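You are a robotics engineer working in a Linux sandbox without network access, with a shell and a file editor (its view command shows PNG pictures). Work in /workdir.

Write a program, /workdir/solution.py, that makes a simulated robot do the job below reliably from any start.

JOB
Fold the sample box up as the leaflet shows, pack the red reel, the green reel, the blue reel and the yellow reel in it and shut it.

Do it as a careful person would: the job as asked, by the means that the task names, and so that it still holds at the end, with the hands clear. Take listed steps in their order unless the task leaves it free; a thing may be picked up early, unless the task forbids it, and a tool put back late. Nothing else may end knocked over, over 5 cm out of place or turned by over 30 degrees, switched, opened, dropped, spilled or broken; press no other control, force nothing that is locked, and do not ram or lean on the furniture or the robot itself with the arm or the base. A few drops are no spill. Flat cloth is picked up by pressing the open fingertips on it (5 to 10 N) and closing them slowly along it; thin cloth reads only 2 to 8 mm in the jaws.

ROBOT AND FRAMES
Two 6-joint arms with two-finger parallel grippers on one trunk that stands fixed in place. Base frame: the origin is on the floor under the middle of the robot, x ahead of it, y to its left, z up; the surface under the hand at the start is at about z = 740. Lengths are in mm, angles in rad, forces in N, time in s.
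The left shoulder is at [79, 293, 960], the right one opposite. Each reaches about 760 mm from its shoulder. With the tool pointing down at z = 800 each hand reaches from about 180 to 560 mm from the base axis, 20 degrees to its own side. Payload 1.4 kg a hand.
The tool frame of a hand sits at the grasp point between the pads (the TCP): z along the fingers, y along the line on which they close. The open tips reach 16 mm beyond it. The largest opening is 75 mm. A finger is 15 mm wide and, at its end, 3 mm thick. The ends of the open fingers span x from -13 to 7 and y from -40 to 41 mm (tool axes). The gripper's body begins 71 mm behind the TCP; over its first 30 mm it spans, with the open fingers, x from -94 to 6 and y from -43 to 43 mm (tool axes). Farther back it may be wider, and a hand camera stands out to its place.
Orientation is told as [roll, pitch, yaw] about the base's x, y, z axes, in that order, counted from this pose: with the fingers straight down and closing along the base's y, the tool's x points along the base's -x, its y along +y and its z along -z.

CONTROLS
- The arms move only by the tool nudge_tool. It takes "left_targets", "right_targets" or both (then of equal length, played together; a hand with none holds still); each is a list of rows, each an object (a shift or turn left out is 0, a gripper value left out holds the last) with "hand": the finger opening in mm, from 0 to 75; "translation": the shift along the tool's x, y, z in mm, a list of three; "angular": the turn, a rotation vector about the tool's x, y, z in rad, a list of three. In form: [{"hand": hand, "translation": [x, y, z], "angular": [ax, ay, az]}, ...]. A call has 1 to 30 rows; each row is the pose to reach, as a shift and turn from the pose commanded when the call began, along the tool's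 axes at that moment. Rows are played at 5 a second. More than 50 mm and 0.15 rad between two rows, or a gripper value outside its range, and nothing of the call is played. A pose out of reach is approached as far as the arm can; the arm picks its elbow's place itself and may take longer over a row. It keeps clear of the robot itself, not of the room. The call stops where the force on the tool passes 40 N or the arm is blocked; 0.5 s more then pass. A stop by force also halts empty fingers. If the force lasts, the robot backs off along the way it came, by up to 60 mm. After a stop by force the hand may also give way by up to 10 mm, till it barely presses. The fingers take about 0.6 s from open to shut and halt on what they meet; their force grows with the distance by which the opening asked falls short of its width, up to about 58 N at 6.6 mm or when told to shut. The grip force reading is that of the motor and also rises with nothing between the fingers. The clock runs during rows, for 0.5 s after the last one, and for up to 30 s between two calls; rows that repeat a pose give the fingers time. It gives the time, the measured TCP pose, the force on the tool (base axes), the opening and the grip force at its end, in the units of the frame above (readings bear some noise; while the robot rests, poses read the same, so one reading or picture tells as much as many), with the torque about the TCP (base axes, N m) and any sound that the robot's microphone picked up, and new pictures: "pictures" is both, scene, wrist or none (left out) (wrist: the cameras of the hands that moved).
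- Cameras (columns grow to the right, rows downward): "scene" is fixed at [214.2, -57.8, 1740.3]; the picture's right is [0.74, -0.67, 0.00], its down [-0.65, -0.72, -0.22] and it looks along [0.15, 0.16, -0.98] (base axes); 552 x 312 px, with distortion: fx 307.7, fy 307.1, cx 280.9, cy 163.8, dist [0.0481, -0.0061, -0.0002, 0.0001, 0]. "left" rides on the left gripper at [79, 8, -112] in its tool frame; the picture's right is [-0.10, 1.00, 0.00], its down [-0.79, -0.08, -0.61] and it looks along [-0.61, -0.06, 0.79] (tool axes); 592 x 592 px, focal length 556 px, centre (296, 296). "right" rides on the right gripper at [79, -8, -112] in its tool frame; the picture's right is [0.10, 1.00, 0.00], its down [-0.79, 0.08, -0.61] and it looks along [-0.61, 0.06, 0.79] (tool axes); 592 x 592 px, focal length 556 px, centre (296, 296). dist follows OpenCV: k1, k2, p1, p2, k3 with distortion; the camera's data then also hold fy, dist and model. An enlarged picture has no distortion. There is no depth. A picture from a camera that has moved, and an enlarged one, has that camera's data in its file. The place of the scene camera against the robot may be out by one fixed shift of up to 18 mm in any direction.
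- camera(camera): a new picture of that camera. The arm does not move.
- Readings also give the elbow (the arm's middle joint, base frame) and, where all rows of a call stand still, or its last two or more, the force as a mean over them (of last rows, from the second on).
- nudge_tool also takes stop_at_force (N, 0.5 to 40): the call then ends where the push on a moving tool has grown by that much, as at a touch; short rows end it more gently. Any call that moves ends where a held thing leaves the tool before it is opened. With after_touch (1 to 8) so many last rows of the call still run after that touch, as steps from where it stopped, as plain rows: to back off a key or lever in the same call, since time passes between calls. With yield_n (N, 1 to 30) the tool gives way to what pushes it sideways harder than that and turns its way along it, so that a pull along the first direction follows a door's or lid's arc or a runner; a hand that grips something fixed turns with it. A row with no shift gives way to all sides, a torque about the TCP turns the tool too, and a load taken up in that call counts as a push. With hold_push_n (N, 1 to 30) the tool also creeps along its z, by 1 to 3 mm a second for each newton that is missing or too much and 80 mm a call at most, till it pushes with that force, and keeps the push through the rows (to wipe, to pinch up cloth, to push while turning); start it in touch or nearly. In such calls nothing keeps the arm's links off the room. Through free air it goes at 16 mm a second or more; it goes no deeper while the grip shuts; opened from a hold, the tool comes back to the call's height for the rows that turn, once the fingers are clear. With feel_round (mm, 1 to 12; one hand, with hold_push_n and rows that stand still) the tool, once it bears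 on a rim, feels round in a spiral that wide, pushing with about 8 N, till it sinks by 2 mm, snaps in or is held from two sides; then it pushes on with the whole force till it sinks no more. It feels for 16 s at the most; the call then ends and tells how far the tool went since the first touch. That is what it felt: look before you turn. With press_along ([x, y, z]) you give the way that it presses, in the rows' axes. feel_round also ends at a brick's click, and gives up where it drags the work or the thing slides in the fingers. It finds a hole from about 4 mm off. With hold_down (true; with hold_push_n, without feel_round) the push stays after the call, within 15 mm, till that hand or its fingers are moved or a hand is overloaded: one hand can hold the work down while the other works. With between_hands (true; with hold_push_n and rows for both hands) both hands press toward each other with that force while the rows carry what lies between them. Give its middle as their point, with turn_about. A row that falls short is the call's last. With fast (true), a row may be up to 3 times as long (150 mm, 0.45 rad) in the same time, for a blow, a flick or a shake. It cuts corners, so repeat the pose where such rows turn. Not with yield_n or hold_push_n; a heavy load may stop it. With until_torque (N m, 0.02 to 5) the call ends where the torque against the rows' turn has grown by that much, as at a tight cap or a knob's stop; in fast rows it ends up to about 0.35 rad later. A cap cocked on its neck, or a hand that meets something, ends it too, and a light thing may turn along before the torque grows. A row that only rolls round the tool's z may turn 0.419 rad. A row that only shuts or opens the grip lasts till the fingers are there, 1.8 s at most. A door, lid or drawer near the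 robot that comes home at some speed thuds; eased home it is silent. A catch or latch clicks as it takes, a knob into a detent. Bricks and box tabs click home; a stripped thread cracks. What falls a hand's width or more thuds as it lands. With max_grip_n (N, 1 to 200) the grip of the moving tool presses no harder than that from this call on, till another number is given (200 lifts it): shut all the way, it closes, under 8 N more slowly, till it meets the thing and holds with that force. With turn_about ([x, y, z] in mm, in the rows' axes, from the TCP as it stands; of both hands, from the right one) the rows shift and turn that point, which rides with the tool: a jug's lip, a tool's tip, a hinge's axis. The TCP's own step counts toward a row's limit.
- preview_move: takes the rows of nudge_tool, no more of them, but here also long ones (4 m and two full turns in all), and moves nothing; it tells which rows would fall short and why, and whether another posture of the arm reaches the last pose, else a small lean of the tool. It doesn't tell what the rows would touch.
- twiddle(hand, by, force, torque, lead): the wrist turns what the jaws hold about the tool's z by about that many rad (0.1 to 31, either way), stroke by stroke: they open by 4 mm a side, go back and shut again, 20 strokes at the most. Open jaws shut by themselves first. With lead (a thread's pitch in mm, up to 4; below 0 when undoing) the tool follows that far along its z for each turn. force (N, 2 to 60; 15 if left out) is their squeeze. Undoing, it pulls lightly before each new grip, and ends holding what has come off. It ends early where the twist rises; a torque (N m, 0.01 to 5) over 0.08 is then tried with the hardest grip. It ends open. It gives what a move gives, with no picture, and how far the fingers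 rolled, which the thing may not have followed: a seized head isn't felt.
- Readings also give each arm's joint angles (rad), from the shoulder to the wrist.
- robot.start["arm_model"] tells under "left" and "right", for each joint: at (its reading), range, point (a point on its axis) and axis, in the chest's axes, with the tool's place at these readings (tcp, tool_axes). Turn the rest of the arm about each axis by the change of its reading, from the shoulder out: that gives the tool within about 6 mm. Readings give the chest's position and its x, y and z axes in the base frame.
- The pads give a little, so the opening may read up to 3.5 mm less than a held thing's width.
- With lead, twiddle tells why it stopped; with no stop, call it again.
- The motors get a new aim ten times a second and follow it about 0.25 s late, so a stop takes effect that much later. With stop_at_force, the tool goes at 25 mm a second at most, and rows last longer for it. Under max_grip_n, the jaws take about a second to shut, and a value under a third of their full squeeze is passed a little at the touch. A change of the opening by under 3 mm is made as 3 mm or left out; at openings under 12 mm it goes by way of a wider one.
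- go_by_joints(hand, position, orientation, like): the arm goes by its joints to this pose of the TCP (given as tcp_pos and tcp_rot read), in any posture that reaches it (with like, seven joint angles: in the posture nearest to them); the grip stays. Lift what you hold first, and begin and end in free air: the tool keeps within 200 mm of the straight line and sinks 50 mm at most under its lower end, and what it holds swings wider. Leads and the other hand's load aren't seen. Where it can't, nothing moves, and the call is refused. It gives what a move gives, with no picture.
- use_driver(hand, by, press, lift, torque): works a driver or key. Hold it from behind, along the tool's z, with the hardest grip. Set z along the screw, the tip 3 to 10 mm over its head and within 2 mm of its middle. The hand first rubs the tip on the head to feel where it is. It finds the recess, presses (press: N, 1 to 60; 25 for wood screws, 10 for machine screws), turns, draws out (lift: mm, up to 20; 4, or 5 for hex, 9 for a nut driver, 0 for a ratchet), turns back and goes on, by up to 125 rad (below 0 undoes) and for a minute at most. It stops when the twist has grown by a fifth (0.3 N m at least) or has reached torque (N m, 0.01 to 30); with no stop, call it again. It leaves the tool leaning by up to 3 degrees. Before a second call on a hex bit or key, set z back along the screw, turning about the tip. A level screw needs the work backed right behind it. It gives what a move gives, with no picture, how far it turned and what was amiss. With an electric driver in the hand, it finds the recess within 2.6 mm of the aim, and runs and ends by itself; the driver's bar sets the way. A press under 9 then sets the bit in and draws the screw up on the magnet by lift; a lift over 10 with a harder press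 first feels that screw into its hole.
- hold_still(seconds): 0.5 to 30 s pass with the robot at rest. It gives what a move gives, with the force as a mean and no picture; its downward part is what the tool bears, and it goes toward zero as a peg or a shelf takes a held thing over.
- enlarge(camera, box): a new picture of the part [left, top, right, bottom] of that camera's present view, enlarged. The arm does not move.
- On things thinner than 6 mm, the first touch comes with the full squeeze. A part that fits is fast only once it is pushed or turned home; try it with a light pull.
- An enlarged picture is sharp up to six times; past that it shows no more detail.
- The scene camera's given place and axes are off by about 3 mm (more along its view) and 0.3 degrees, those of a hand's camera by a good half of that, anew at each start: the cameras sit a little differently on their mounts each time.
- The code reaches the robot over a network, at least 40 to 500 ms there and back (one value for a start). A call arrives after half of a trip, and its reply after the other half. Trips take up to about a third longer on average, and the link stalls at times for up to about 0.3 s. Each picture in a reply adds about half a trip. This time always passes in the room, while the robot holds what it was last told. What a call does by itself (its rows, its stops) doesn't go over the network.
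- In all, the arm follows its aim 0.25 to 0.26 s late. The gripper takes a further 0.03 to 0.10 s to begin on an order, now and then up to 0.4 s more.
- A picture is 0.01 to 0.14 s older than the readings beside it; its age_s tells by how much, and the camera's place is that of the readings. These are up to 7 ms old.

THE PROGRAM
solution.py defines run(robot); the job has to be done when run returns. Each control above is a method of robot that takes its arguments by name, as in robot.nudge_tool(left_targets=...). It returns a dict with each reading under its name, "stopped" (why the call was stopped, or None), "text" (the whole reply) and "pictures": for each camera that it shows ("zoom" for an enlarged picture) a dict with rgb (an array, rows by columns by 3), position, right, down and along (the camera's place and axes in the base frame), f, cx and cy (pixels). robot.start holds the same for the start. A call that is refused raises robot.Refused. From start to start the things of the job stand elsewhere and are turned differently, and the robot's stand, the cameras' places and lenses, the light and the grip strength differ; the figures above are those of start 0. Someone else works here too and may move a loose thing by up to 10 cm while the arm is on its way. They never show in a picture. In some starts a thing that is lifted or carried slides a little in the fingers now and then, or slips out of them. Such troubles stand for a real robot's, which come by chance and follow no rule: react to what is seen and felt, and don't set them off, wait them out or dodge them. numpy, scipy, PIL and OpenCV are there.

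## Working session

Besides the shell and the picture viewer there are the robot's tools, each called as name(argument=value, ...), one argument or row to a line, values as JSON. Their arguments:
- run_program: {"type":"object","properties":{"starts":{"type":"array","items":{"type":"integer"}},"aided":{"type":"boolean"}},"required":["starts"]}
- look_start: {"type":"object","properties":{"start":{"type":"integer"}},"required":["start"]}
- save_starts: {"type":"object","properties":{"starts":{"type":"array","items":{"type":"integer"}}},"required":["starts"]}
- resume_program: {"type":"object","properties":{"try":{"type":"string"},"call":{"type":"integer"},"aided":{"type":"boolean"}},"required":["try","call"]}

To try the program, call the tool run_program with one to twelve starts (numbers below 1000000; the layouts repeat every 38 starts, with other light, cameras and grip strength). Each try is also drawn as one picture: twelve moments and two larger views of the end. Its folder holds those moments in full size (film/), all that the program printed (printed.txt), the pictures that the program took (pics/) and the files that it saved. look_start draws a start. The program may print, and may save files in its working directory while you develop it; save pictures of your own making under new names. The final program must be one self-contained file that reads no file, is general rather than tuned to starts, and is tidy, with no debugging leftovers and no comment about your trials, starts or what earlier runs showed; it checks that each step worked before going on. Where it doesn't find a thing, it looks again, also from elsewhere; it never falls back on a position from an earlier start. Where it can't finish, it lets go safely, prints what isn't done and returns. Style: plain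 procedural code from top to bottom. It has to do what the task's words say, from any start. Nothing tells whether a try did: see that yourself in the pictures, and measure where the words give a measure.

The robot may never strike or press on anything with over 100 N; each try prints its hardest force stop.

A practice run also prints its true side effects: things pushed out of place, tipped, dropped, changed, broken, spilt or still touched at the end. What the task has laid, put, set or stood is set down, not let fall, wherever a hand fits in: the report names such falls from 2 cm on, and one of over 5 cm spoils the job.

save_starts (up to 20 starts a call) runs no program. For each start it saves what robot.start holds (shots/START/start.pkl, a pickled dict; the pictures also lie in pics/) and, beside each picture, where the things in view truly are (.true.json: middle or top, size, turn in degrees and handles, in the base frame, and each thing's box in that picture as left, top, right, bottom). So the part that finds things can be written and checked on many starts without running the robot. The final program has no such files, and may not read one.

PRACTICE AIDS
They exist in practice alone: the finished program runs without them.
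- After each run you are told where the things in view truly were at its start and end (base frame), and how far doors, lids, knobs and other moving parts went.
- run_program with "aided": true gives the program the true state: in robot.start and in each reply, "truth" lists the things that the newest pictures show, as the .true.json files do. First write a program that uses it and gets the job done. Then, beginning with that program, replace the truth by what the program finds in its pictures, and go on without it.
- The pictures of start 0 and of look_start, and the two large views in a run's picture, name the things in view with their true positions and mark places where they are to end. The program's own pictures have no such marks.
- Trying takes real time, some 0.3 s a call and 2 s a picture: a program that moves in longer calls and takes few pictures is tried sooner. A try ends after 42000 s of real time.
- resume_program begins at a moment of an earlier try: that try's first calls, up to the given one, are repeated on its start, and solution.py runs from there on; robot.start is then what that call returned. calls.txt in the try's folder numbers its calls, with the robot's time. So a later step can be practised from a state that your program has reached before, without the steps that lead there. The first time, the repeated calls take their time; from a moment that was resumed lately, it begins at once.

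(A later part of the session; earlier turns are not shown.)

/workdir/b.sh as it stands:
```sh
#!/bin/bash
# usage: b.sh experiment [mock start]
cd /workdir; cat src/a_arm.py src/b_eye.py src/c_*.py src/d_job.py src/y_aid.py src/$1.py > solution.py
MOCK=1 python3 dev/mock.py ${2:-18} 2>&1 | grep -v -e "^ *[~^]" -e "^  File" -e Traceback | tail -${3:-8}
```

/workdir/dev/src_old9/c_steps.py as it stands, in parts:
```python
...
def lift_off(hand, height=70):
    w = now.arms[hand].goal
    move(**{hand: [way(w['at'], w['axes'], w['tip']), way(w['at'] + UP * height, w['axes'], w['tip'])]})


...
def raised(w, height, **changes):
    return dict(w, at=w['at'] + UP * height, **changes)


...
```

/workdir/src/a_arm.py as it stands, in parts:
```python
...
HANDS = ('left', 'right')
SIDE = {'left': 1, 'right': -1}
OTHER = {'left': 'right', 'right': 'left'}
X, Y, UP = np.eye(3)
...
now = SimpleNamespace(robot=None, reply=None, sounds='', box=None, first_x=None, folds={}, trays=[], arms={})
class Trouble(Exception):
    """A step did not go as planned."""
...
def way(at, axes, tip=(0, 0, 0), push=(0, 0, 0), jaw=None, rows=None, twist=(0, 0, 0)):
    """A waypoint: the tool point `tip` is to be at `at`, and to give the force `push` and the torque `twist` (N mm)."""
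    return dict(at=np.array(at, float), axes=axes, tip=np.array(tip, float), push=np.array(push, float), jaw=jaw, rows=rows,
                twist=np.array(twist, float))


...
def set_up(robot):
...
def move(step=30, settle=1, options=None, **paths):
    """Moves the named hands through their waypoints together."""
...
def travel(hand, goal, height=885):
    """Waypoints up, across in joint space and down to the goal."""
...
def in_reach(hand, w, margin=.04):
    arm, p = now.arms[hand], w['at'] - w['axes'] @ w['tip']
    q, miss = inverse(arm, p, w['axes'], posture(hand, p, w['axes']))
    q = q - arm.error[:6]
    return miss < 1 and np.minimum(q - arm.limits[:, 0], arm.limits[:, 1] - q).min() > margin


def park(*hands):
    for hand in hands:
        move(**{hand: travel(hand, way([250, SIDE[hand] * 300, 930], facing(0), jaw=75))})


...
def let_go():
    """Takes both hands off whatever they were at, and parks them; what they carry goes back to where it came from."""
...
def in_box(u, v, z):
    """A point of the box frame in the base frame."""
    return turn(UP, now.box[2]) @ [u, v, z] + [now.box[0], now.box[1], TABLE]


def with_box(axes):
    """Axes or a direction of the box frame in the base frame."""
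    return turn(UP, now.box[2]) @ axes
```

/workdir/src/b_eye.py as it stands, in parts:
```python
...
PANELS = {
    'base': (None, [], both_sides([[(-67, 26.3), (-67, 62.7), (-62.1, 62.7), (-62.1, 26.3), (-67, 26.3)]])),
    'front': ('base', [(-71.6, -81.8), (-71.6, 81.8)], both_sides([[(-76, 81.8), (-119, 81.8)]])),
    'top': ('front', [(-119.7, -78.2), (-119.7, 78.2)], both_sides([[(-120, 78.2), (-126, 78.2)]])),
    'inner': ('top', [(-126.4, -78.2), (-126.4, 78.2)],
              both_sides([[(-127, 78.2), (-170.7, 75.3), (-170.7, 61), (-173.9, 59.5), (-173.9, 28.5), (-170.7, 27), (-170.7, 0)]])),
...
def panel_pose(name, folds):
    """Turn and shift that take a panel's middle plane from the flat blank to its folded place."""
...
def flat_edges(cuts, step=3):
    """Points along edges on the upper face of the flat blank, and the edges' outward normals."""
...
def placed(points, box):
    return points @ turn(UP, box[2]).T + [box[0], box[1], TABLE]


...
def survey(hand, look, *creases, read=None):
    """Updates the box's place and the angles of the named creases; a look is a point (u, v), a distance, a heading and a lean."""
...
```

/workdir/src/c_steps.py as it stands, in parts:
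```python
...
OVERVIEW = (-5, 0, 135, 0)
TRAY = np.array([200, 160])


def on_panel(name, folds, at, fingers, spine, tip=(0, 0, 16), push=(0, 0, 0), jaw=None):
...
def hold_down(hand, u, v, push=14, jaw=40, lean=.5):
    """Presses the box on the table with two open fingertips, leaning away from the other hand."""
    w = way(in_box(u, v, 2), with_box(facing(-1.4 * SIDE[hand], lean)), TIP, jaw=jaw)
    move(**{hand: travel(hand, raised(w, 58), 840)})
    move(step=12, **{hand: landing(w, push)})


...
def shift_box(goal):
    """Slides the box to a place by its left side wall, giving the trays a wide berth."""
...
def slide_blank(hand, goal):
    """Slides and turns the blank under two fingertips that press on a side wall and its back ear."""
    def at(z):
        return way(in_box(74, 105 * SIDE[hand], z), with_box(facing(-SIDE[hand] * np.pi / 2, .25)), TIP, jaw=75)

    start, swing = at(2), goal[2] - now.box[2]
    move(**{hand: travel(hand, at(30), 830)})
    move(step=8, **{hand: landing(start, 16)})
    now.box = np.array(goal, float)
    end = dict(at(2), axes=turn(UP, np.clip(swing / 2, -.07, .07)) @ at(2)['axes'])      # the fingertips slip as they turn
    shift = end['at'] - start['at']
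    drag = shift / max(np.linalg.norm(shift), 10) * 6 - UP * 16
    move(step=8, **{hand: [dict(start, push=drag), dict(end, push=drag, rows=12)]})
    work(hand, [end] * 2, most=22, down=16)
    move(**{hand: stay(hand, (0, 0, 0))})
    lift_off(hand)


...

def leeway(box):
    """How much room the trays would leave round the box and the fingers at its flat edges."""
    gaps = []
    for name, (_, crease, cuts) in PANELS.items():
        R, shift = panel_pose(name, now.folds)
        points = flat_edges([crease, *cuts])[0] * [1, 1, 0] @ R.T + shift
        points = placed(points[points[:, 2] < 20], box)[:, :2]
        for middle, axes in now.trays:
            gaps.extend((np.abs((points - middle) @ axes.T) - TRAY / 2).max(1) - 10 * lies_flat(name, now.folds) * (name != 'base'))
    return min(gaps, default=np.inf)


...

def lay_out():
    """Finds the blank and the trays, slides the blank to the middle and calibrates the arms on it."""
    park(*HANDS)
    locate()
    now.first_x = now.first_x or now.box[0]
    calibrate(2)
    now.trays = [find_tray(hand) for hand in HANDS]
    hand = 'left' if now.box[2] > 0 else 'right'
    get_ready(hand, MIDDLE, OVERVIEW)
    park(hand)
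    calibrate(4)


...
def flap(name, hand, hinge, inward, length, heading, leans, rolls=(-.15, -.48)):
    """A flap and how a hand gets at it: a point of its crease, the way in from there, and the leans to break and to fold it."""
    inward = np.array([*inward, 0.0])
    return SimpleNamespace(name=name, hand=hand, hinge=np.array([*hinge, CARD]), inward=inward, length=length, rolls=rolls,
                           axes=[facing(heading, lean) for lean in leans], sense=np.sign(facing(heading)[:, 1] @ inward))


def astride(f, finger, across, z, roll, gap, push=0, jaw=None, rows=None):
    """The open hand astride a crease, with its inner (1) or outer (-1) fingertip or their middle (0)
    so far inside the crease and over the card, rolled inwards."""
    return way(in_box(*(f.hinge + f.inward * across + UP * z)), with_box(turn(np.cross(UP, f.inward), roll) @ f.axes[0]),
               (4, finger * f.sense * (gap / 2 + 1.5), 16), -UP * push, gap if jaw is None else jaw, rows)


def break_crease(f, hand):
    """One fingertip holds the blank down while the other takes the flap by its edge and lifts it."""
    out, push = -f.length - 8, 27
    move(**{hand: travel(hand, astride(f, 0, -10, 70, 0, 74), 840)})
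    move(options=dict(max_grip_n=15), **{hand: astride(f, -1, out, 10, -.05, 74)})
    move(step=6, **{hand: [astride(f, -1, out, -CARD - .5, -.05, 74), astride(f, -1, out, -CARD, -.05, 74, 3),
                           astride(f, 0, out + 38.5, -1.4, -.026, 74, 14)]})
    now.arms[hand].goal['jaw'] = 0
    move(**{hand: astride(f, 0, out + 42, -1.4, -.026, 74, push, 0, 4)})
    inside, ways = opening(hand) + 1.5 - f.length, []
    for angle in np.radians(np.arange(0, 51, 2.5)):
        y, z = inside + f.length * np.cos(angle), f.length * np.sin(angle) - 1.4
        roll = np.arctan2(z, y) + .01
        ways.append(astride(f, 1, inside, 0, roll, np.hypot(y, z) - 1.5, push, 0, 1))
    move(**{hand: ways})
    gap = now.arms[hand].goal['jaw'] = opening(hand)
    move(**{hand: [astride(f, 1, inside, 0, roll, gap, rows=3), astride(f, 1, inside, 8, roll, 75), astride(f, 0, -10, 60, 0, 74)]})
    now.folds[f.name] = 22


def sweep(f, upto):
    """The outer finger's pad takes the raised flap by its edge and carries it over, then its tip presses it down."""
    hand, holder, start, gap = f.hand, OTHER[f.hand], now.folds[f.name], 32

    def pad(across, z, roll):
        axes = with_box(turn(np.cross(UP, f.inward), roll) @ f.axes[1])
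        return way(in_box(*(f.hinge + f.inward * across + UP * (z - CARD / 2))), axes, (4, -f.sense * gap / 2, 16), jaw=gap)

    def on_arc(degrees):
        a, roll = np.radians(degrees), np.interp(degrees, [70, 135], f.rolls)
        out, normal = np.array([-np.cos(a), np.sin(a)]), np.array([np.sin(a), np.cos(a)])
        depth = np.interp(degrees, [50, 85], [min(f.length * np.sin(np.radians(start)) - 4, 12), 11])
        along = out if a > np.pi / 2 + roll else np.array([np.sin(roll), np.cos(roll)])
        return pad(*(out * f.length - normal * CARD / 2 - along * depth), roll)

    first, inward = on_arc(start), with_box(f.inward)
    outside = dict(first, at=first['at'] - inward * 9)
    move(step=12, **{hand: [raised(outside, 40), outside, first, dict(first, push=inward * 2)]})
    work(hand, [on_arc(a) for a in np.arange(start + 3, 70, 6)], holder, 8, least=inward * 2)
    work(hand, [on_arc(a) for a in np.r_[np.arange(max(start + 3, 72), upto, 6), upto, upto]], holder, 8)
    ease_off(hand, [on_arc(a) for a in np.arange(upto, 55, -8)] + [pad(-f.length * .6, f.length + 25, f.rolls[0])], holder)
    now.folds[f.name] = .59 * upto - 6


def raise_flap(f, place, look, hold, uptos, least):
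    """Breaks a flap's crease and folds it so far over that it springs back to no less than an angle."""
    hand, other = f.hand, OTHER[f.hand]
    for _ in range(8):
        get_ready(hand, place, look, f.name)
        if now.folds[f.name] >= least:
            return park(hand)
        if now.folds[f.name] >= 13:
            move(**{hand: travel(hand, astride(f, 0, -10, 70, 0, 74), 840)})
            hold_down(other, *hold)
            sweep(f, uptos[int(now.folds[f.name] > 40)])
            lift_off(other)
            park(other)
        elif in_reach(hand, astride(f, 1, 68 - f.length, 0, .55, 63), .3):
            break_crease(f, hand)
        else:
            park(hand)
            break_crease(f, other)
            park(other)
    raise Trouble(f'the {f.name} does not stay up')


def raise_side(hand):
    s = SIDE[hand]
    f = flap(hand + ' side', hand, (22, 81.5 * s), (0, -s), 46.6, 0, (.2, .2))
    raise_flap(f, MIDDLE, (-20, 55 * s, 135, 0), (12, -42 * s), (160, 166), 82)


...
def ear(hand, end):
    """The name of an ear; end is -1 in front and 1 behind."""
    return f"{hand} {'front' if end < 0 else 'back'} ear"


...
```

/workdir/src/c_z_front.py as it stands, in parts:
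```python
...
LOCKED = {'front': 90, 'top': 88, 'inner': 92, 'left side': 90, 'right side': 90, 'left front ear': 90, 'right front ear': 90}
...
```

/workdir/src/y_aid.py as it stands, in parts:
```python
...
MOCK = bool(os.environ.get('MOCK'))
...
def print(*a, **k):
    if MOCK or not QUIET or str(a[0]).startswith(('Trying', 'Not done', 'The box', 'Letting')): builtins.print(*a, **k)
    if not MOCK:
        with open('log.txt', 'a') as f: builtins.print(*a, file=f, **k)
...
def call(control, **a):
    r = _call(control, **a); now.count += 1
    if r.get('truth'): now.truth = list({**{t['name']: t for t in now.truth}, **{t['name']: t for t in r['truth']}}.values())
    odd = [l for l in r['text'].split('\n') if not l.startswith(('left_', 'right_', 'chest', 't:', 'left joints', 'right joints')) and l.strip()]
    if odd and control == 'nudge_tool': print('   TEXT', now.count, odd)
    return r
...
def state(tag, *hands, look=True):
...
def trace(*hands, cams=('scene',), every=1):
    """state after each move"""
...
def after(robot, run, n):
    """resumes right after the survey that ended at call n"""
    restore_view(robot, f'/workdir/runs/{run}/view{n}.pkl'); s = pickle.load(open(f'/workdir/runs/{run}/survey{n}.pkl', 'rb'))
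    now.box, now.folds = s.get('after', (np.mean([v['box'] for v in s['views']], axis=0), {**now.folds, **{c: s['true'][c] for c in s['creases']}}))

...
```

View /tmp/m.png

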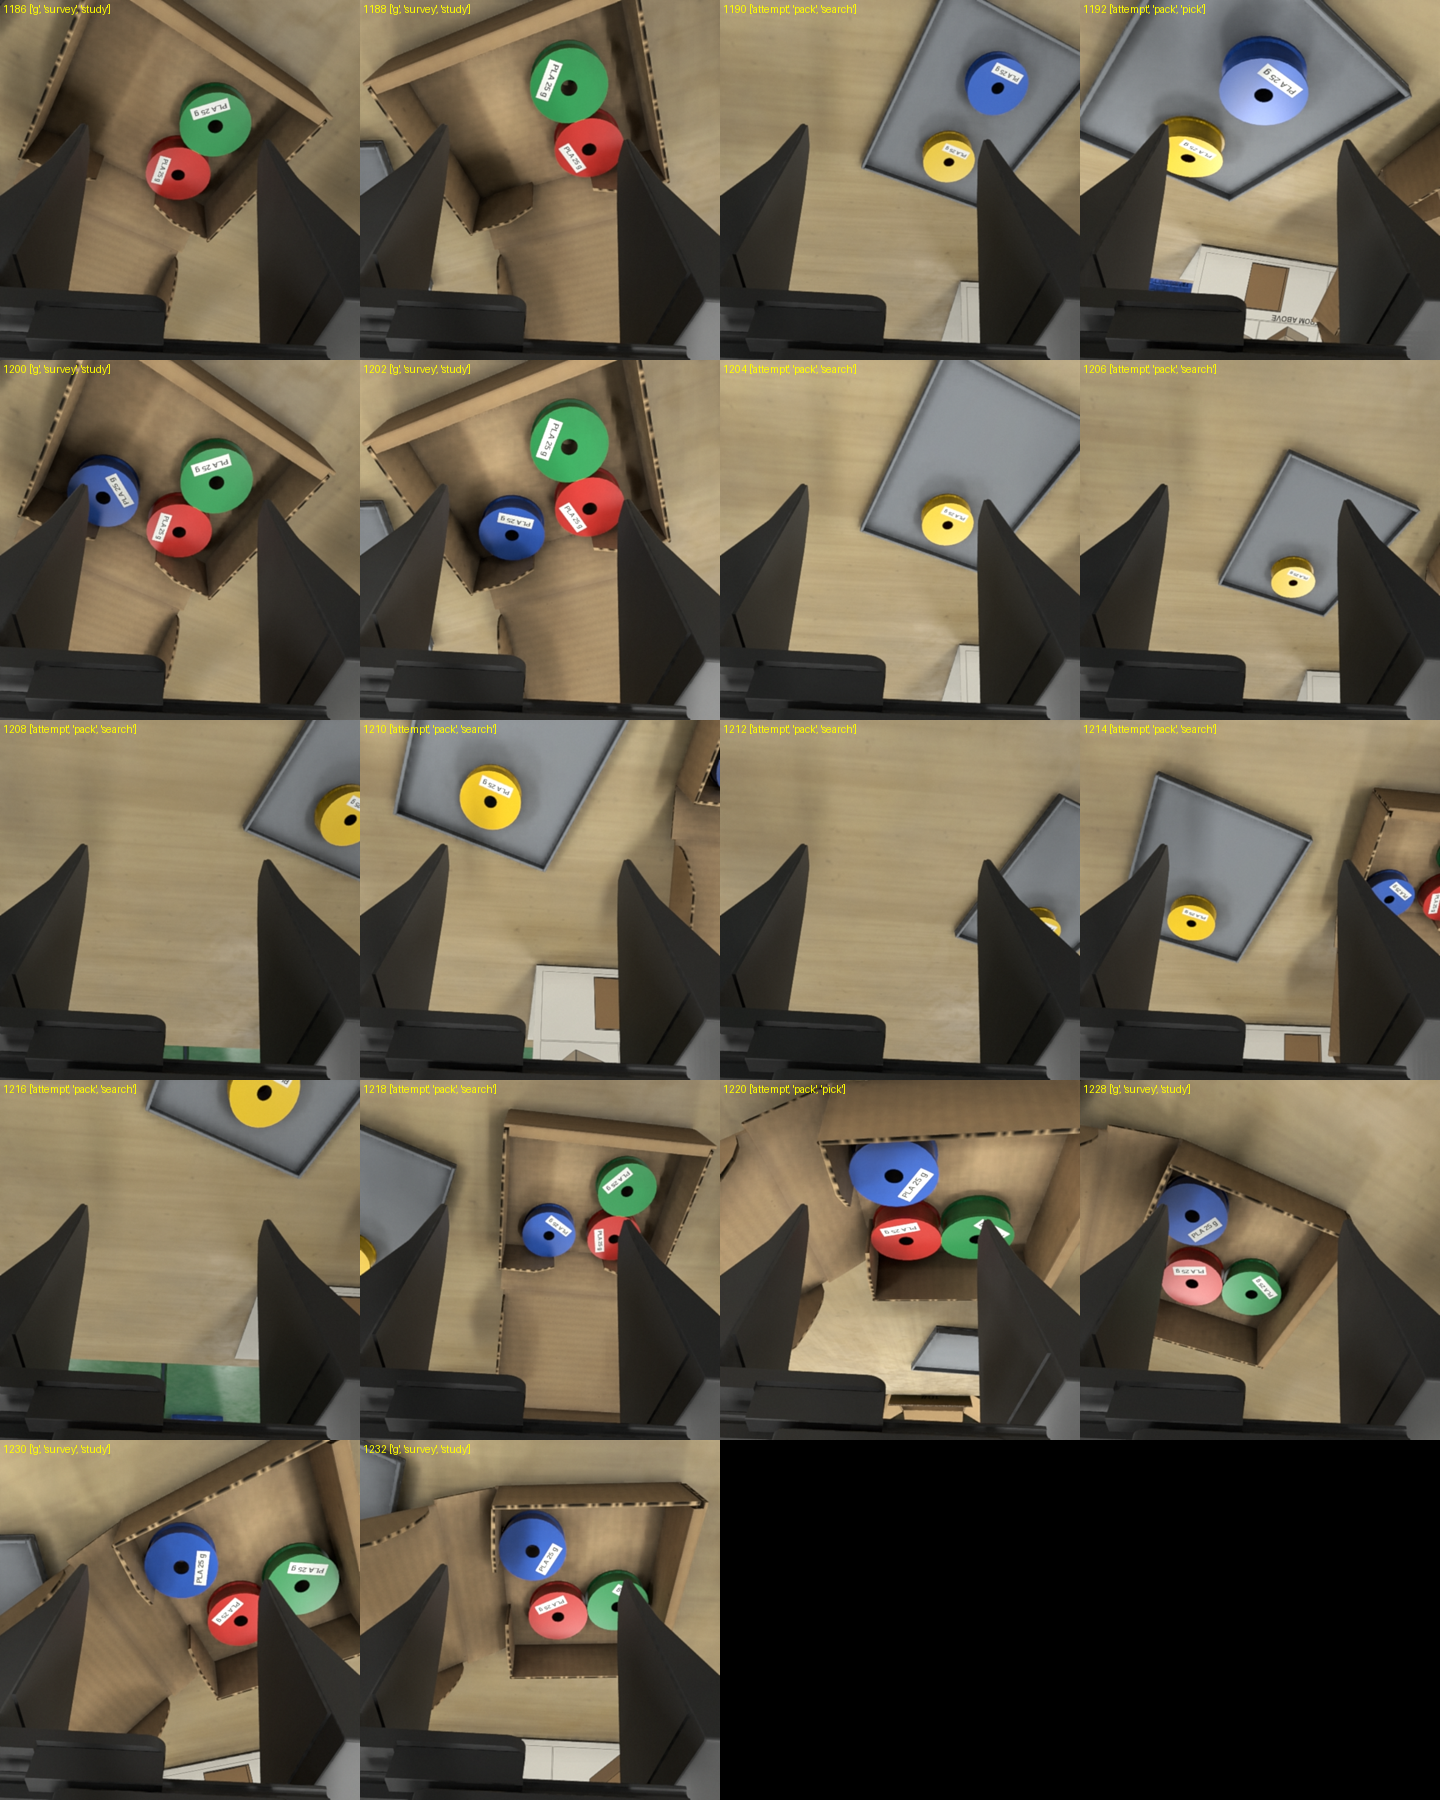

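```bash
cd /workdir && cat > src/e9.py <<'E'
def run(robot):
    after(robot, '119_start12', 852)
    f = flap('left wing', 'left', (190, 76.9), (0, -1), 39, 0, (.45, .2))
    print(now.arms['left'].error.round(3))
    trace('left', cams=('left',))
    break_crease(f, 'left')
E
./b.sh e9 12 20
```

```text
[-0.    0.01  0.    0.03  0.03  0.01  4.21  1.66 -4.47 -0.   -0.01  0.01  0.39 -0.53 -1.81 -0.   -0.    0.  ]
mock ok 6 calls
```

resume_program(
  try="119_start12",
  call=852,
  aided=true,
)

```text
start 12: the program ran to its end; ended at 2010 s after 12 calls; force stops 0; side effects: none; picture: runs/120_start12/film.png
truly, at the start (base frame, mm): sample box middle [312.0, 80.0, 741.0], turned -109.0 degrees; reel middle [314.0, 345.0, 754.0], turned -14.0 degrees; sample box inside top [313.0, 79.0, 743.0], turned -109.0 degrees; reel middle [336.0, 432.0, 754.0], turned -14.0 degrees; reel middle [364.0, -180.0, 754.0], turned -120.0 degrees; reel middle [442.0, -225.0, 754.0], turned -120.0 degrees; sample box right back ear middle [368.0, -51.0, 741.0], turned to 0.0 degrees (shut 90.0, open 0.0); sample box right side middle [278.0, -21.0, 741.0], turned to -0.0 degrees (shut 90.0, open 0.0); sample box left front ear middle [253.0, 211.0, 741.0], turned to -0.0 degrees (shut 90.0, open 0.0); sample box left side middle [345.0, 180.0, 741.0], turned to -0.0 degrees (shut 90.0, open 0.0); sample box right lid wing middle [461.0, -71.0, 741.0], turned to 0.0 degrees (shut 90.0, open 0.0); sample box back wall middle [402.0, 49.0, 741.0], turned to -0.0 degrees (shut 90.0, open 0.0); second sample tray middle [403.0, -203.0, 746.0], turned -120.0 degrees; sample box right front ear middle [186.0, 11.0, 741.0], turned to -0.0 degrees (shut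 90.0, open 0.0); first sample tray middle [325.0, 389.0, 746.0], turned -14.0 degrees; sample box left back ear middle [435.0, 149.0, 741.0], turned to 0.0 degrees (shut 90.0, open 0.0)
truly, at the end (base frame, mm): sample box middle [261.0, 27.0, 742.0], turned -91.0 degrees; sample box inside top [263.0, 27.0, 743.0], turned -91.0 degrees; reel middle [336.0, 432.0, 754.0], turned -14.0 degrees; reel middle [366.0, -212.0, 754.0], turned -110.0 degrees; reel middle [451.0, -243.0, 754.0], turned -110.0 degrees; sample box left lid wing middle [451.0, 120.0, 742.0], turned to 0.1 degrees (shut 90.0, open 0.0); sample box lid middle [447.0, 25.0, 741.0], turned to 0.0 degrees (shut 90.0, open 0.0); sample box lid flap middle [524.0, 24.0, 758.0], turned to 56.6 degrees (shut 90.0, open 0.0); sample box left back ear middle [328.0, 81.0, 766.0], turned to 93.0 degrees (shut 90.0, open 0.0); sample box back wall middle [357.0, 26.0, 742.0], turned to -0.0 degrees (shut 90.0, open 0.0); sample box right back ear middle [327.0, -29.0, 766.0], turned to 92.8 degrees (shut 90.0, open 0.0); sample box left side middle [262.0, 108.0, 766.0], turned to 89.9 degrees (shut 90.0, open 0.0); sample box right lid wing middle [449.0, -70.0, 742.0], turned to 0.1 degrees (shut 90.0, open 0.0); sample box right side middle [260.0, -55.0, 766.0], turned to 89.3 degrees (shut 90.0, open 0.0); second sample tray middle [409.0, -227.0, 746.0], turned -110.0 degrees; sample box wall top middle [192.0, 28.0, 790.0], turned to 87.2 degrees (shut 90.0, open 0.0)
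truly, parts that move: sample box right back ear turns from 90 (shut) to 0 (open) degrees: 0 at the start, -29.7 to 172 on the way, 92.8 at the end; sample box right side turns from 90 (shut) to 0 (open) degrees: -0 at the start, -0 to 147.3 on the way, 89.3 at the end; sample box left front ear turns from 90 (shut) to 0 (open) degrees: -0 at the start, -25.2 to 172 on the way, 89.6 at the end; sample box left side turns from 90 (shut) to 0 (open) degrees: -0 at the start, -0 to 145.5 on the way, 89.9 at the end; sample box right lid wing turns from 90 (shut) to 0 (open) degrees: 0 at the start, 0 to 0.1 on the way, 0.1 at the end; sample box back wall turns from 90 (shut) to 0 (open) degrees: -0 at the start, -1 to 0.2 on the way, -0 at the end; sample box right front ear turns from 90 (shut) to 0 (open) degrees: -0 at the start, -29.7 to 172 on the way, 89.6 at the end; sample box left back ear turns from 90 (shut) to 0 (open) degrees: 0 at the start, -25.2 to 172 on the way, 93 at the end
[-0.    0.01  0.    0.03  0.03  0.01  4.21  1.66 -4.47 -0.   -0.01  0.01  0.39 -0.53 -1.81 -0.   -0.    0.  ]
    #854 l e[2,0,3] F[0,-1,2] o74.9 g0 | 260,24,742 y-1 t0 lbe=93 lfe=90 ls=90 rbe=93 rs=89 tuck=57
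    #856 l e[-1,-1,0] F[0,-2,2] o74.9 g0 | 260,24,742 y-1 t0 
    #858 l e[-3,-1,-2] F[-2,2,14] o74.9 g0 | 260,24,742 y-1 t0 
    #860 l e[-5,-1,-4] F[3,2,26] o64.6 g13 | 260,25,742 y-1 t0 
    #862 l e[-5,-23,-15] F[-3,-1,22] o0.0 g46 | 260,28,742 y0 t0 
    #864 l e[-1,1,-1] F[4,-3,0] o74.5 g0 | 261,27,742 y-1 t0
```

```bash
cd /workdir && python3 - <<'E'
p='src/c_steps.py'; s=open(p).read()
s=s.replace("def break_crease(f, hand):","def break_crease(f, hand, squeeze=15):").replace("options=dict(max_grip_n=15), **{hand: astride(f, -1, out, 10","options=dict(max_grip_n=squeeze), **{hand: astride(f, -1, out, 10")
open(p,'w').write(s)
E
cat > src/e9.py <<'E'
def run(robot):
    after(robot, '119_start12', 852)
    f = flap('left wing', 'left', (190, 76.9), (0, -1), 39, 0, (.45, .2))
    global play
    plain = play
    def play(plans, options):
        if len(plans.get('left', [])) == 22 and not MOCK:
            n = 0
            for k in (2, 2, 3, 4, 5, 6):
                n += plain({'left': plans['left'][n:n + k]}, options); call('camera', camera='left'); state('r', 'left', look=False)
            return n
        return plain(plans, options)
    trace('left', cams=('left',))
    break_crease(f, 'left', 23)
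E
./b.sh e9 12 20
```

```text
mock ok 6 calls
```

resume_program(
  try="119_start12",
  call=852,
  aided=true,
)

```text
start 12: the program ran to its end; ended at 2014 s after 23 calls; force stops 0; side effects: none; picture: runs/121_start12/film.png
truly, at the start (base frame, mm): sample box middle [312.0, 80.0, 741.0], turned -109.0 degrees; reel middle [314.0, 345.0, 754.0], turned -14.0 degrees; sample box inside top [313.0, 79.0, 743.0], turned -109.0 degrees; reel middle [336.0, 432.0, 754.0], turned -14.0 degrees; reel middle [364.0, -180.0, 754.0], turned -120.0 degrees; reel middle [442.0, -225.0, 754.0], turned -120.0 degrees; sample box right back ear middle [368.0, -51.0, 741.0], turned to 0.0 degrees (shut 90.0, open 0.0); sample box right side middle [278.0, -21.0, 741.0], turned to -0.0 degrees (shut 90.0, open 0.0); sample box left front ear middle [253.0, 211.0, 741.0], turned to -0.0 degrees (shut 90.0, open 0.0); sample box left side middle [345.0, 180.0, 741.0], turned to -0.0 degrees (shut 90.0, open 0.0); sample box right lid wing middle [461.0, -71.0, 741.0], turned to 0.0 degrees (shut 90.0, open 0.0); sample box back wall middle [402.0, 49.0, 741.0], turned to -0.0 degrees (shut 90.0, open 0.0); second sample tray middle [403.0, -203.0, 746.0], turned -120.0 degrees; sample box right front ear middle [186.0, 11.0, 741.0], turned to -0.0 degrees (shut 90.0, open 0.0); first sample tray middle [325.0, 389.0, 746.0], turned -14.0 degrees; sample box left back ear middle [435.0, 149.0, 741.0], turned to 0.0 degrees (shut 90.0, open 0.0)
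truly, at the end (base frame, mm): sample box middle [258.0, 26.0, 742.0], turned -92.0 degrees; sample box inside top [260.0, 26.0, 743.0], turned -92.0 degrees; reel middle [336.0, 432.0, 754.0], turned -14.0 degrees; reel middle [366.0, -212.0, 754.0], turned -110.0 degrees; reel middle [451.0, -243.0, 754.0], turned -110.0 degrees; sample box left lid wing middle [450.0, 115.0, 742.0], turned to 2.4 degrees (shut 90.0, open 0.0); sample box lid middle [445.0, 20.0, 742.0], turned to 0.0 degrees (shut 90.0, open 0.0); sample box lid flap middle [522.0, 18.0, 758.0], turned to 56.6 degrees (shut 90.0, open 0.0); sample box left back ear middle [327.0, 78.0, 766.0], turned to 93.0 degrees (shut 90.0, open 0.0); sample box back wall middle [354.0, 23.0, 742.0], turned to -0.0 degrees (shut 90.0, open 0.0); sample box left side middle [261.0, 107.0, 766.0], turned to 89.9 degrees (shut 90.0, open 0.0); sample box right back ear middle [324.0, -31.0, 766.0], turned to 92.8 degrees (shut 90.0, open 0.0); sample box right lid wing middle [445.0, -75.0, 742.0], turned to 0.1 degrees (shut 90.0, open 0.0); sample box right side middle [256.0, -56.0, 766.0], turned to 89.3 degrees (shut 90.0, open 0.0); second sample tray middle [409.0, -227.0, 746.0], turned -110.0 degrees; sample box wall top middle [190.0, 28.0, 790.0], turned to 87.2 degrees (shut 90.0, open 0.0)
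truly, parts that move: sample box right back ear turns from 90 (shut) to 0 (open) degrees: 0 at the start, 0 to 92.8 on the way, 92.8 at the end; sample box right side turns from 90 (shut) to 0 (open) degrees: -0 at the start, -0 to 89.3 on the way, 89.3 at the end; sample box left front ear turns from 90 (shut) to 0 (open) degrees: -0 at the start, -0 to -0 on the way, -0 at the end; sample box left side turns from 90 (shut) to 0 (open) degrees: -0 at the start, -0 to 89.9 on the way, 89.9 at the end; sample box right lid wing turns from 90 (shut) to 0 (open) degrees: 0 at the start, 0 to 0.1 on the way, 0.1 at the end; sample box back wall turns from 90 (shut) to 0 (open) degrees: -0 at the start, -0.1 to -0 on the way, -0 at the end; sample box right front ear turns from 90 (shut) to 0 (open) degrees: -0 at the start, -0 to -0 on the way, -0 at the end; sample box left back ear turns from 90 (shut) to 0 (open) degrees: 0 at the start, 0 to 93 on the way, 93 at the end
    #854 l e[2,0,3] F[-1,-1,2] o74.9 g0 | 260,24,742 y-1 t0 lbe=93 lfe=90 ls=90 rbe=93 rs=89 top=87 tuck=57
    #856 l e[0,1,1] F[4,-2,1] o74.9 g0 | 260,24,742 y-1 t0 
    #858 l e[-4,-1,-2] F[-3,3,14] o74.9 g0 | 260,24,742 y-1 t0 
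    #860 l e[-7,3,-6] F[1,3,26] o60.0 g15 | 260,25,742 y-1 t0 
r #862 l e[-6,3,-7] F[2,-1,25] o48.3 g12 | 260,25,742 y-1 t0 lw=7
r #864 l e[-6,10,-7] F[1,0,26] o36.9 g17 | 260,25,742 y-1 t0 lw=9
r #866 l e[-6,11,-9] F[0,3,26] o35.0 g19 | 260,25,742 y-1 t0 lw=13
r #868 l e[-6,12,-8] F[0,1,25] o31.2 g0 | 260,26,742 y0 t0 lw=0
r #870 l e[-5,4,-13] F[1,0,22] o0.8 g0 | 260,28,742 y0 t0 
r #872 l e[-6,6,-15] F[0,2,22] o0.8 g0 | 260,28,742 y0 t0 front=89
    #873 l e[-6,6,-15] F[0,2,22] o0.8 g0 | 260,28,742 y0 t0 
    #875 l e[-1,1,0] F[4,-4,0] o74.9 g0 | 258,26,742 y-2 t0 lw=2
```

```bash
cd /workdir && python3 - <<'E'
p='src/c_steps.py'; s=open(p).read()
s=s.replace("def break_crease(f, hand, squeeze=15):","def break_crease(f, hand):").replace("max_grip_n=squeeze), **{hand: astride(f, -1, out, 10","max_grip_n=19), **{hand: astride(f, -1, out, 10")
s=s.replace("out, push = -f.length - 8, 27","out, push = -f.length - 8, 32")
s=s.replace("""(4, finger * f.sense * (gap / 2 + 1.5), 16), -UP * push, gap if jaw is None else jaw, rows)""",
"""(4, finger * f.sense * (gap / 2 + 1.5), 16), push * (.18 * (jaw == 0) * with_box(f.inward) - UP), gap if jaw is None else jaw, rows)""")
open(p,'w').write(s)
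E
cat > src/e9.py <<'E'
def run(robot):
    after(robot, '119_start12', 852)
    f = flap('left wing', 'left', (190, 76.9), (0, -1), 39, 0, (.45, .2))
    global play
    plain = play
    def play(plans, options):
        if len(plans.get('left', [])) == 22 and not MOCK:
            n = 0
            for k in (2, 4, 7, 9):
                n += plain({'left': plans['left'][n:n + k]}, options); call('camera', camera='left'); state('r', 'left', look=False)
            return n
        return plain(plans, options)
    trace('left', cams=('left',))
    break_crease(f, 'left'); park('left')
    trace(); survey('right', (160, -80, 90, 0), 'right wing'); trace('right', cams=('right',))
    break_crease(flap('right wing', 'right', (190, -76.9), (0, 1), 39, 0, (.45, .2)), 'right')
E
./b.sh e9 12 20
```

```text
mock ok 17 calls
```

resume_program(
  try="119_start12",
  call=852,
  aided=true,
)

```text
start 12: the program ran to its end; ended at 2048 s after 37 calls; force stops 0; side effects: none; picture: runs/122_start12/film.png
truly, at the start (base frame, mm): sample box middle [312.0, 80.0, 741.0], turned -109.0 degrees; reel middle [314.0, 345.0, 754.0], turned -14.0 degrees; sample box inside top [313.0, 79.0, 743.0], turned -109.0 degrees; reel middle [336.0, 432.0, 754.0], turned -14.0 degrees; reel middle [364.0, -180.0, 754.0], turned -120.0 degrees; reel middle [442.0, -225.0, 754.0], turned -120.0 degrees; sample box right back ear middle [368.0, -51.0, 741.0], turned to 0.0 degrees (shut 90.0, open 0.0); sample box right side middle [278.0, -21.0, 741.0], turned to -0.0 degrees (shut 90.0, open 0.0); sample box left front ear middle [253.0, 211.0, 741.0], turned to -0.0 degrees (shut 90.0, open 0.0); sample box left side middle [345.0, 180.0, 741.0],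 turned to -0.0 degrees (shut 90.0, open 0.0); sample box right lid wing middle [461.0, -71.0, 741.0], turned to 0.0 degrees (shut 90.0, open 0.0); sample box back wall middle [402.0, 49.0, 741.0], turned to -0.0 degrees (shut 90.0, open 0.0); second sample tray middle [403.0, -203.0, 746.0], turned -120.0 degrees; sample box right front ear middle [186.0, 11.0, 741.0], turned to -0.0 degrees (shut 90.0, open 0.0); first sample tray middle [325.0, 389.0, 746.0], turned -14.0 degrees; sample box left back ear middle [435.0, 149.0, 741.0], turned to 0.0 degrees (shut 90.0, open 0.0)
truly, at the end (base frame, mm): sample box middle [261.0, 25.0, 742.0], turned -90.0 degrees; reel middle [314.0, 345.0, 754.0], turned -14.0 degrees; sample box inside top [263.0, 25.0, 743.0], turned -90.0 degrees; reel middle [336.0, 432.0, 754.0], turned -14.0 degrees; reel middle [366.0, -212.0, 754.0], turned -110.0 degrees; sample box right lid wing middle [450.0, -69.0, 748.0], turned to 20.8 degrees (shut 90.0, open 0.0); sample box lid middle [447.0, 25.0, 741.0], turned to 0.0 degrees (shut 90.0, open 0.0); sample box right back ear middle [328.0, -29.0, 766.0], turned to 92.8 degrees (shut 90.0, open 0.0); sample box lid flap middle [525.0, 25.0, 758.0], turned to 56.6 degrees (shut 90.0, open 0.0); sample box back wall middle [357.0, 25.0, 742.0], turned to -0.0 degrees (shut 90.0, open 0.0); second sample tray middle [409.0, -227.0, 746.0], turned -110.0 degrees; sample box right side middle [261.0, -56.0, 766.0], turned to 89.3 degrees (shut 90.0, open 0.0); sample box left back ear middle [328.0, 80.0, 766.0], turned to 93.0 degrees (shut 90.0, open 0.0); sample box left lid wing middle [450.0, 120.0, 747.0], turned to 17.9 degrees (shut 90.0, open 0.0); first sample tray middle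 [325.0, 389.0, 746.0], turned -14.0 degrees; sample box left side middle [261.0, 107.0, 766.0], turned to 89.9 degrees (shut 90.0, open 0.0)
truly, parts that move: sample box right back ear turns from 90 (shut) to 0 (open) degrees: 0 at the start, 0 to 92.8 on the way, 92.8 at the end; sample box right side turns from 90 (shut) to 0 (open) degrees: -0 at the start, -0 to 89.3 on the way, 89.3 at the end; sample box left front ear turns from 90 (shut) to 0 (open) degrees: -0 at the start, -0 to -0 on the way, -0 at the end; sample box left side turns from 90 (shut) to 0 (open) degrees: -0 at the start, -0 to 89.9 on the way, 89.9 at the end; sample box right lid wing turns from 90 (shut) to 0 (open) degrees: 0 at the start, 0 to 40.1 on the way, 20.8 at the end; sample box back wall turns from 90 (shut) to 0 (open) degrees: -0 at the start, -0.1 to -0 on the way, -0 at the end; sample box right front ear turns from 90 (shut) to 0 (open) degrees: -0 at the start, -0 to -0 on the way, -0 at the end; sample box left back ear turns from 90 (shut) to 0 (open) degrees: 0 at the start, 0 to 93 on the way, 93 at the end
    #854 l e[2,0,3] F[-1,-1,2] o74.9 g0 | 260,24,742 y-1 t0 lbe=93 lfe=90 ls=90 rbe=93 rs=89 top=87 tuck=57
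    #856 l e[0,1,1] F[4,-2,1] o74.9 g0 | 260,24,742 y-1 t0 
    #858 l e[-4,-1,-2] F[-3,3,14] o74.9 g0 | 260,24,742 y-1 t0 
    #860 l e[-7,0,-7] F[0,9,30] o63.8 g15 | 260,25,742 y-1 t0 
r #862 l e[-6,-3,-6] F[0,7,30] o63.8 g18 | 260,25,742 y-1 t0 lw=4
r #864 l e[-7,-3,-7] F[-1,8,30] o63.5 g17 | 260,25,742 y-1 t0 lw=13
r #866 l e[-7,0,-7] F[-1,8,32] o59.7 g14 | 260,25,742 y-1 t0 lw=30
r #868 l e[-7,10,-5] F[1,4,31] o46.7 g10 | 260,25,742 y-1 t0 lw=42
    #869 l e[-7,10,-5] F[1,4,31] o46.7 g10 | 260,25,742 y-1 t0 
    #871 l e[-2,2,-1] F[6,-4,-2] o74.9 g0 | 261,25,742 y-1 t0 lw=18
    #873 l e[-2,1,1] F[2,-2,1] o74.9 g0 | 261,25,742 y-1 t0 front=89
  see #877 r 262,29,0 err 1.3,4.1,1.2 rw=3(0) 2
    #879 r e[-1,1,-1] F[1,0,3] o74.9 g0 | 261,25,742 y-1 t0 
    #881 r e[-1,-1,-1] F[1,0,2] o74.9 g0 | 261,25,742 y-1 t0 
    #883 r e[-2,1,-1] F[-3,-4,15] o74.5 g0 | 261,25,742 y-1 t0 
    #885 r e[-4,-2,-3] F[1,-6,32] o63.5 g17 | 261,24,742 y-1 t0 
    #887 r e[-6,-16,-3] F[2,-6,32] o39.9 g10 | 261,24,742 y-1 t0 rw=40
    #889 r e[-2,-1,-3] F[5,4,-1] o74.9 g0 | 261,25,742 y0 t0 rw=21
```

```bash
cd /workdir && mkdir -p dev/v4 && cp src/*.py dev/v4/ && python3 - <<'E'
p='src/c_steps.py'; s=open(p).read()
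a=s.index('def leeway'); b=s.index('def lay_out')
s=s[:a]+'''def leeway(boxes, place):
    """For each of some places of the box, how much room the trays would leave round it and round the finger that works there."""
    points = [(*spot, 0) for spot in place[3:]]
    for name, (_, crease, cuts) in PANELS.items():
        R, shift = panel_pose(name, now.folds)
        points += [point for point in flat_edges([crease, *cuts], 6)[0] * [1, 1, 0] @ R.T + shift if point[2] < 20]
    points = np.array([placed(np.array(points), box)[:, :2] for box in boxes])
    gaps = [(np.abs((points - middle) @ axes.T) - TRAY / 2).max(2).min(1) for middle, axes in now.trays]
    return np.min([np.full(len(boxes), ROOM), *gaps], axis=0)


def berth(place):
    """Where the box is to lie for a place: as near to the middle line as the trays allow."""
    nearest, best, farthest = place[:3]
    boxes = np.array([(x, y, 0.0) for x in (best - 18, best, best + 18) if nearest + 6 <= x <= farthest - 6 for y in range(-84, 85, 3)])
    return boxes[np.argmax(10 * leeway(boxes, place) - np.abs(boxes[:, 1]) - np.abs(boxes[:, 0] - best) / 2)]


def is_at(place):
    """Whether the box lies straight, clear of the trays and hardly farther out than its berth."""
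    (x, y, heading), goal = now.box, berth(place)
    room, best = leeway([now.box, goal], place)
    if not place[0] <= x <= place[2] or room < best - 7:
        return False
    if now.folds.get('left side', 0) < 60:
        return abs(y) < min(abs(goal[1]) + 30, 100) and abs(heading) < .12
    return max(abs(y), abs(y + 250 * heading)) < abs(goal[1]) + 14 and abs(heading) < .045


def get_ready(hand, place, look, *creases):
    """Surveys the box and brings it to a place unless it is there.

    A place is the nearest, the best and the farthest x, and any spots (u, v) that must be free for a finger.
    """
    for _ in range(6):
        near = abs(now.box[0] - place[1]) < 45 and abs(now.box[1]) < 110 and abs(now.box[2]) < .2
        views = survey(hand, look, *creases) if near else survey(hand, OVERVIEW)
        if is_at(place):
            if near:
                return views
        elif now.folds.get('left side', 0) < 60:
            slide_blank(hand, berth(place))
        else:
            park(*{hand} - {'left'})
            shift_box(berth(place))
            park(*{'left'} - {hand})
    raise Trouble('the box does not stay in its place')


MIDDLE = (325, 350, 378)


'''+s[b:]
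s=s.replace("TRAY = np.array([200, 160])\n","TRAY = np.array([200, 160])\nROOM = 14                                                    # to be left round a tray\n")
s=s.replace('''    """Slides and turns the blank under two fingertips that press on a side wall and its back ear."""
    def at(z):
        return way(in_box(74, 105 * SIDE[hand], z),''','''    """Slides and turns the blank under two fingertips that press on it near its middle."""
    def at(z):
        return way(in_box(74, SIDE[hand] * (60 if now.folds.get(hand + ' side', 0) > 5 else 105), z),''')
s=s.replace("""    get_ready(hand, MIDDLE, OVERVIEW)
    park(hand)""","""    get_ready(hand, (*MIDDLE, *outside(side_flap('left'))), OVERVIEW)
    park(hand)""")
s=s.replace('''def astride(f,''','''def side_flap(hand):
    return flap(hand + ' side', hand, (22, 81.5 * SIDE[hand]), (0, -SIDE[hand]), 46.6, 0, (.2, .2))


def outside(f):
    """The corners of the room that a finger needs outside a flap's edge."""
    return [(f.hinge - f.inward * (f.length + 17) + np.cross(UP, f.inward) * aside)[:2] for aside in (-14, 0, 14)]


def astride(f,''')
s=s.replace("""    for _ in range(8):
        get_ready(hand, place, look, f.name)
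""","""    for _ in range(9):
        get_ready(hand, (*place, *outside(f)), look, f.name)
""")
s=s.replace("""    s = SIDE[hand]
    f = flap(hand + ' side', hand, (22, 81.5 * s), (0, -s), 46.6, 0, (.2, .2))
    raise_flap(f, MIDDLE,""","""    s = SIDE[hand]
    raise_flap(side_flap(hand), MIDDLE,""")
s=s.replace("    outside = dict(first, at=first['at'] - inward * 9)\n    move(step=12, **{hand: [raised(outside, 40), outside, first,","    clear = dict(first, at=first['at'] - inward * 9)\n    move(step=12, **{hand: [raised(clear, 40), clear, first,")
open(p,'w').write(s)
E
cat > src/e9.py <<'E'
def run(robot):
    set_up(robot); park(*HANDS); now.first_x = 400
    def tryit(tag, f, hold, upto, look):
        hand, other = f.hand, OTHER[f.hand]; print('*', tag, end=' ')
        keep = now.box.copy(); folds = dict(now.folds)
        try:
            survey(hand, look, f.name)
            if in_reach(hand, astride(f, 1, 68 - f.length, 0, .55, 63), .3): break_crease(f, hand)
            else: print('(other)', end=''); park(hand); break_crease(f, other); park(other)
            move(**{hand: travel(hand, astride(f, 0, -10, 70, 0, 74), 840)}); hold_down(other, *hold); sweep(f, upto); lift_off(other); park(other); park(hand); print()
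        except Trouble as t: print(t); let_go()
        now.folds = folds
    for y in -100, -70, 70, 100:
        for x, h in (325, .12), (378, -.12), (378, .12), (325, -.12):
            now.box = np.array([x, y, h]); now.folds = {}
            tryit(f'side {x} {y} {h}', side_flap('right'), (12, 42), 160, (-20, -55, 135, 0))
    now.folds = dict(LOCKED)
    for y in -90, -60, 60, 90:
        for x in 230, 285:
            now.box = np.array([x, y, 0.])
            tryit(f'wing {x} {y}', flap('right wing', 'right', (190, -76.9), (0, 1), 39, 0, (.45, .2)), (175, 38), 170, (160, -80, 90, 0))
        for x in 228, 262:
            now.box = np.array([x, y, 0.])
            tryit(f'tuck {x} {y}', flap('tuck', 'left', (250.7, 40), (-1, 0), 39.5, -np.pi / 2, (.65, .65), (-.1, -.1)), (150, -50, 14, 40, .7), 105, (225, 50, 110, -np.pi / 2))
E
GAP=0 ./b.sh e9 12 400 | awk '/ARMS/{n++; if(n>1)next} /^\*/{n=0} {print}' | cut -c1-150
```

```text
* side 325 -100 0.12 
* side 378 -100 -0.12 
* side 378 -100 0.12 
* side 325 -100 -0.12 
* side 325 -70 0.12 
* side 378 -70 -0.12 
* side 378 -70 0.12 
* side 325 -70 -0.12 
* side 325 70 0.12 (other)   MOCK 357 left {'platform'} -20 [231.0, 145.0, 683.0]
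   MOCK 358 left {'platform'} -5 [255.0, 117.0, 692.0]

* side 378 70 -0.12 (other)
* side 378 70 0.12 (other)
* side 325 70 -0.12 (other)   MOCK 492 left {'platform'} -3 [246.0, 130.0, 685.0]

* side 325 100 0.12 (other)   MOCK 537 left {'platform'} -19 [233.0, 161.0, 689.0]
   MOCK 538 left {'platform'} -5 [256.0, 136.0, 698.0]

* side 378 100 -0.12 (other)
* side 378 100 0.12 (other)
* side 325 100 -0.12 (other)   MOCK 672 left {'platform'} -2 [249.0, 147.0, 691.0]

* wing 230 -90 
* wing 285 -90 
* tuck 228 -90 
* tuck 262 -90    lean 832 0.04 True [487. -40. 740.] [ 0.33  1.36  0.42  1.42  0.83 -1.7 ]
   lean 846 0.03 True [551. -50. 794.] [ 0.52  1.34  0.4   1.05  0.99 -0.92]
   lean 847 0.03 True [548. -50. 746.] [ 0.52  1.43  0.41  0.98  0.97 -0.92]

* wing 230 -60 
* wing 285 -60 
* tuck 228 -60 
* tuck 262 -60    lean 1005 0.04 True [558. -20. 784.] [ 0.46  1.35  0.42  1.08  0.96 -0.98]

* wing 230 60 
* wing 285 60 (other)
* tuck 228 60 
* tuck 262 60 
* wing 230 90 (other)   MOCK 1196 left {'platform'} 2 [256.0, 166.0, 674.0]

* wing 285 90 (other)
* tuck 228 90 
* tuck 262 90 
mock ok 1349 calls
```

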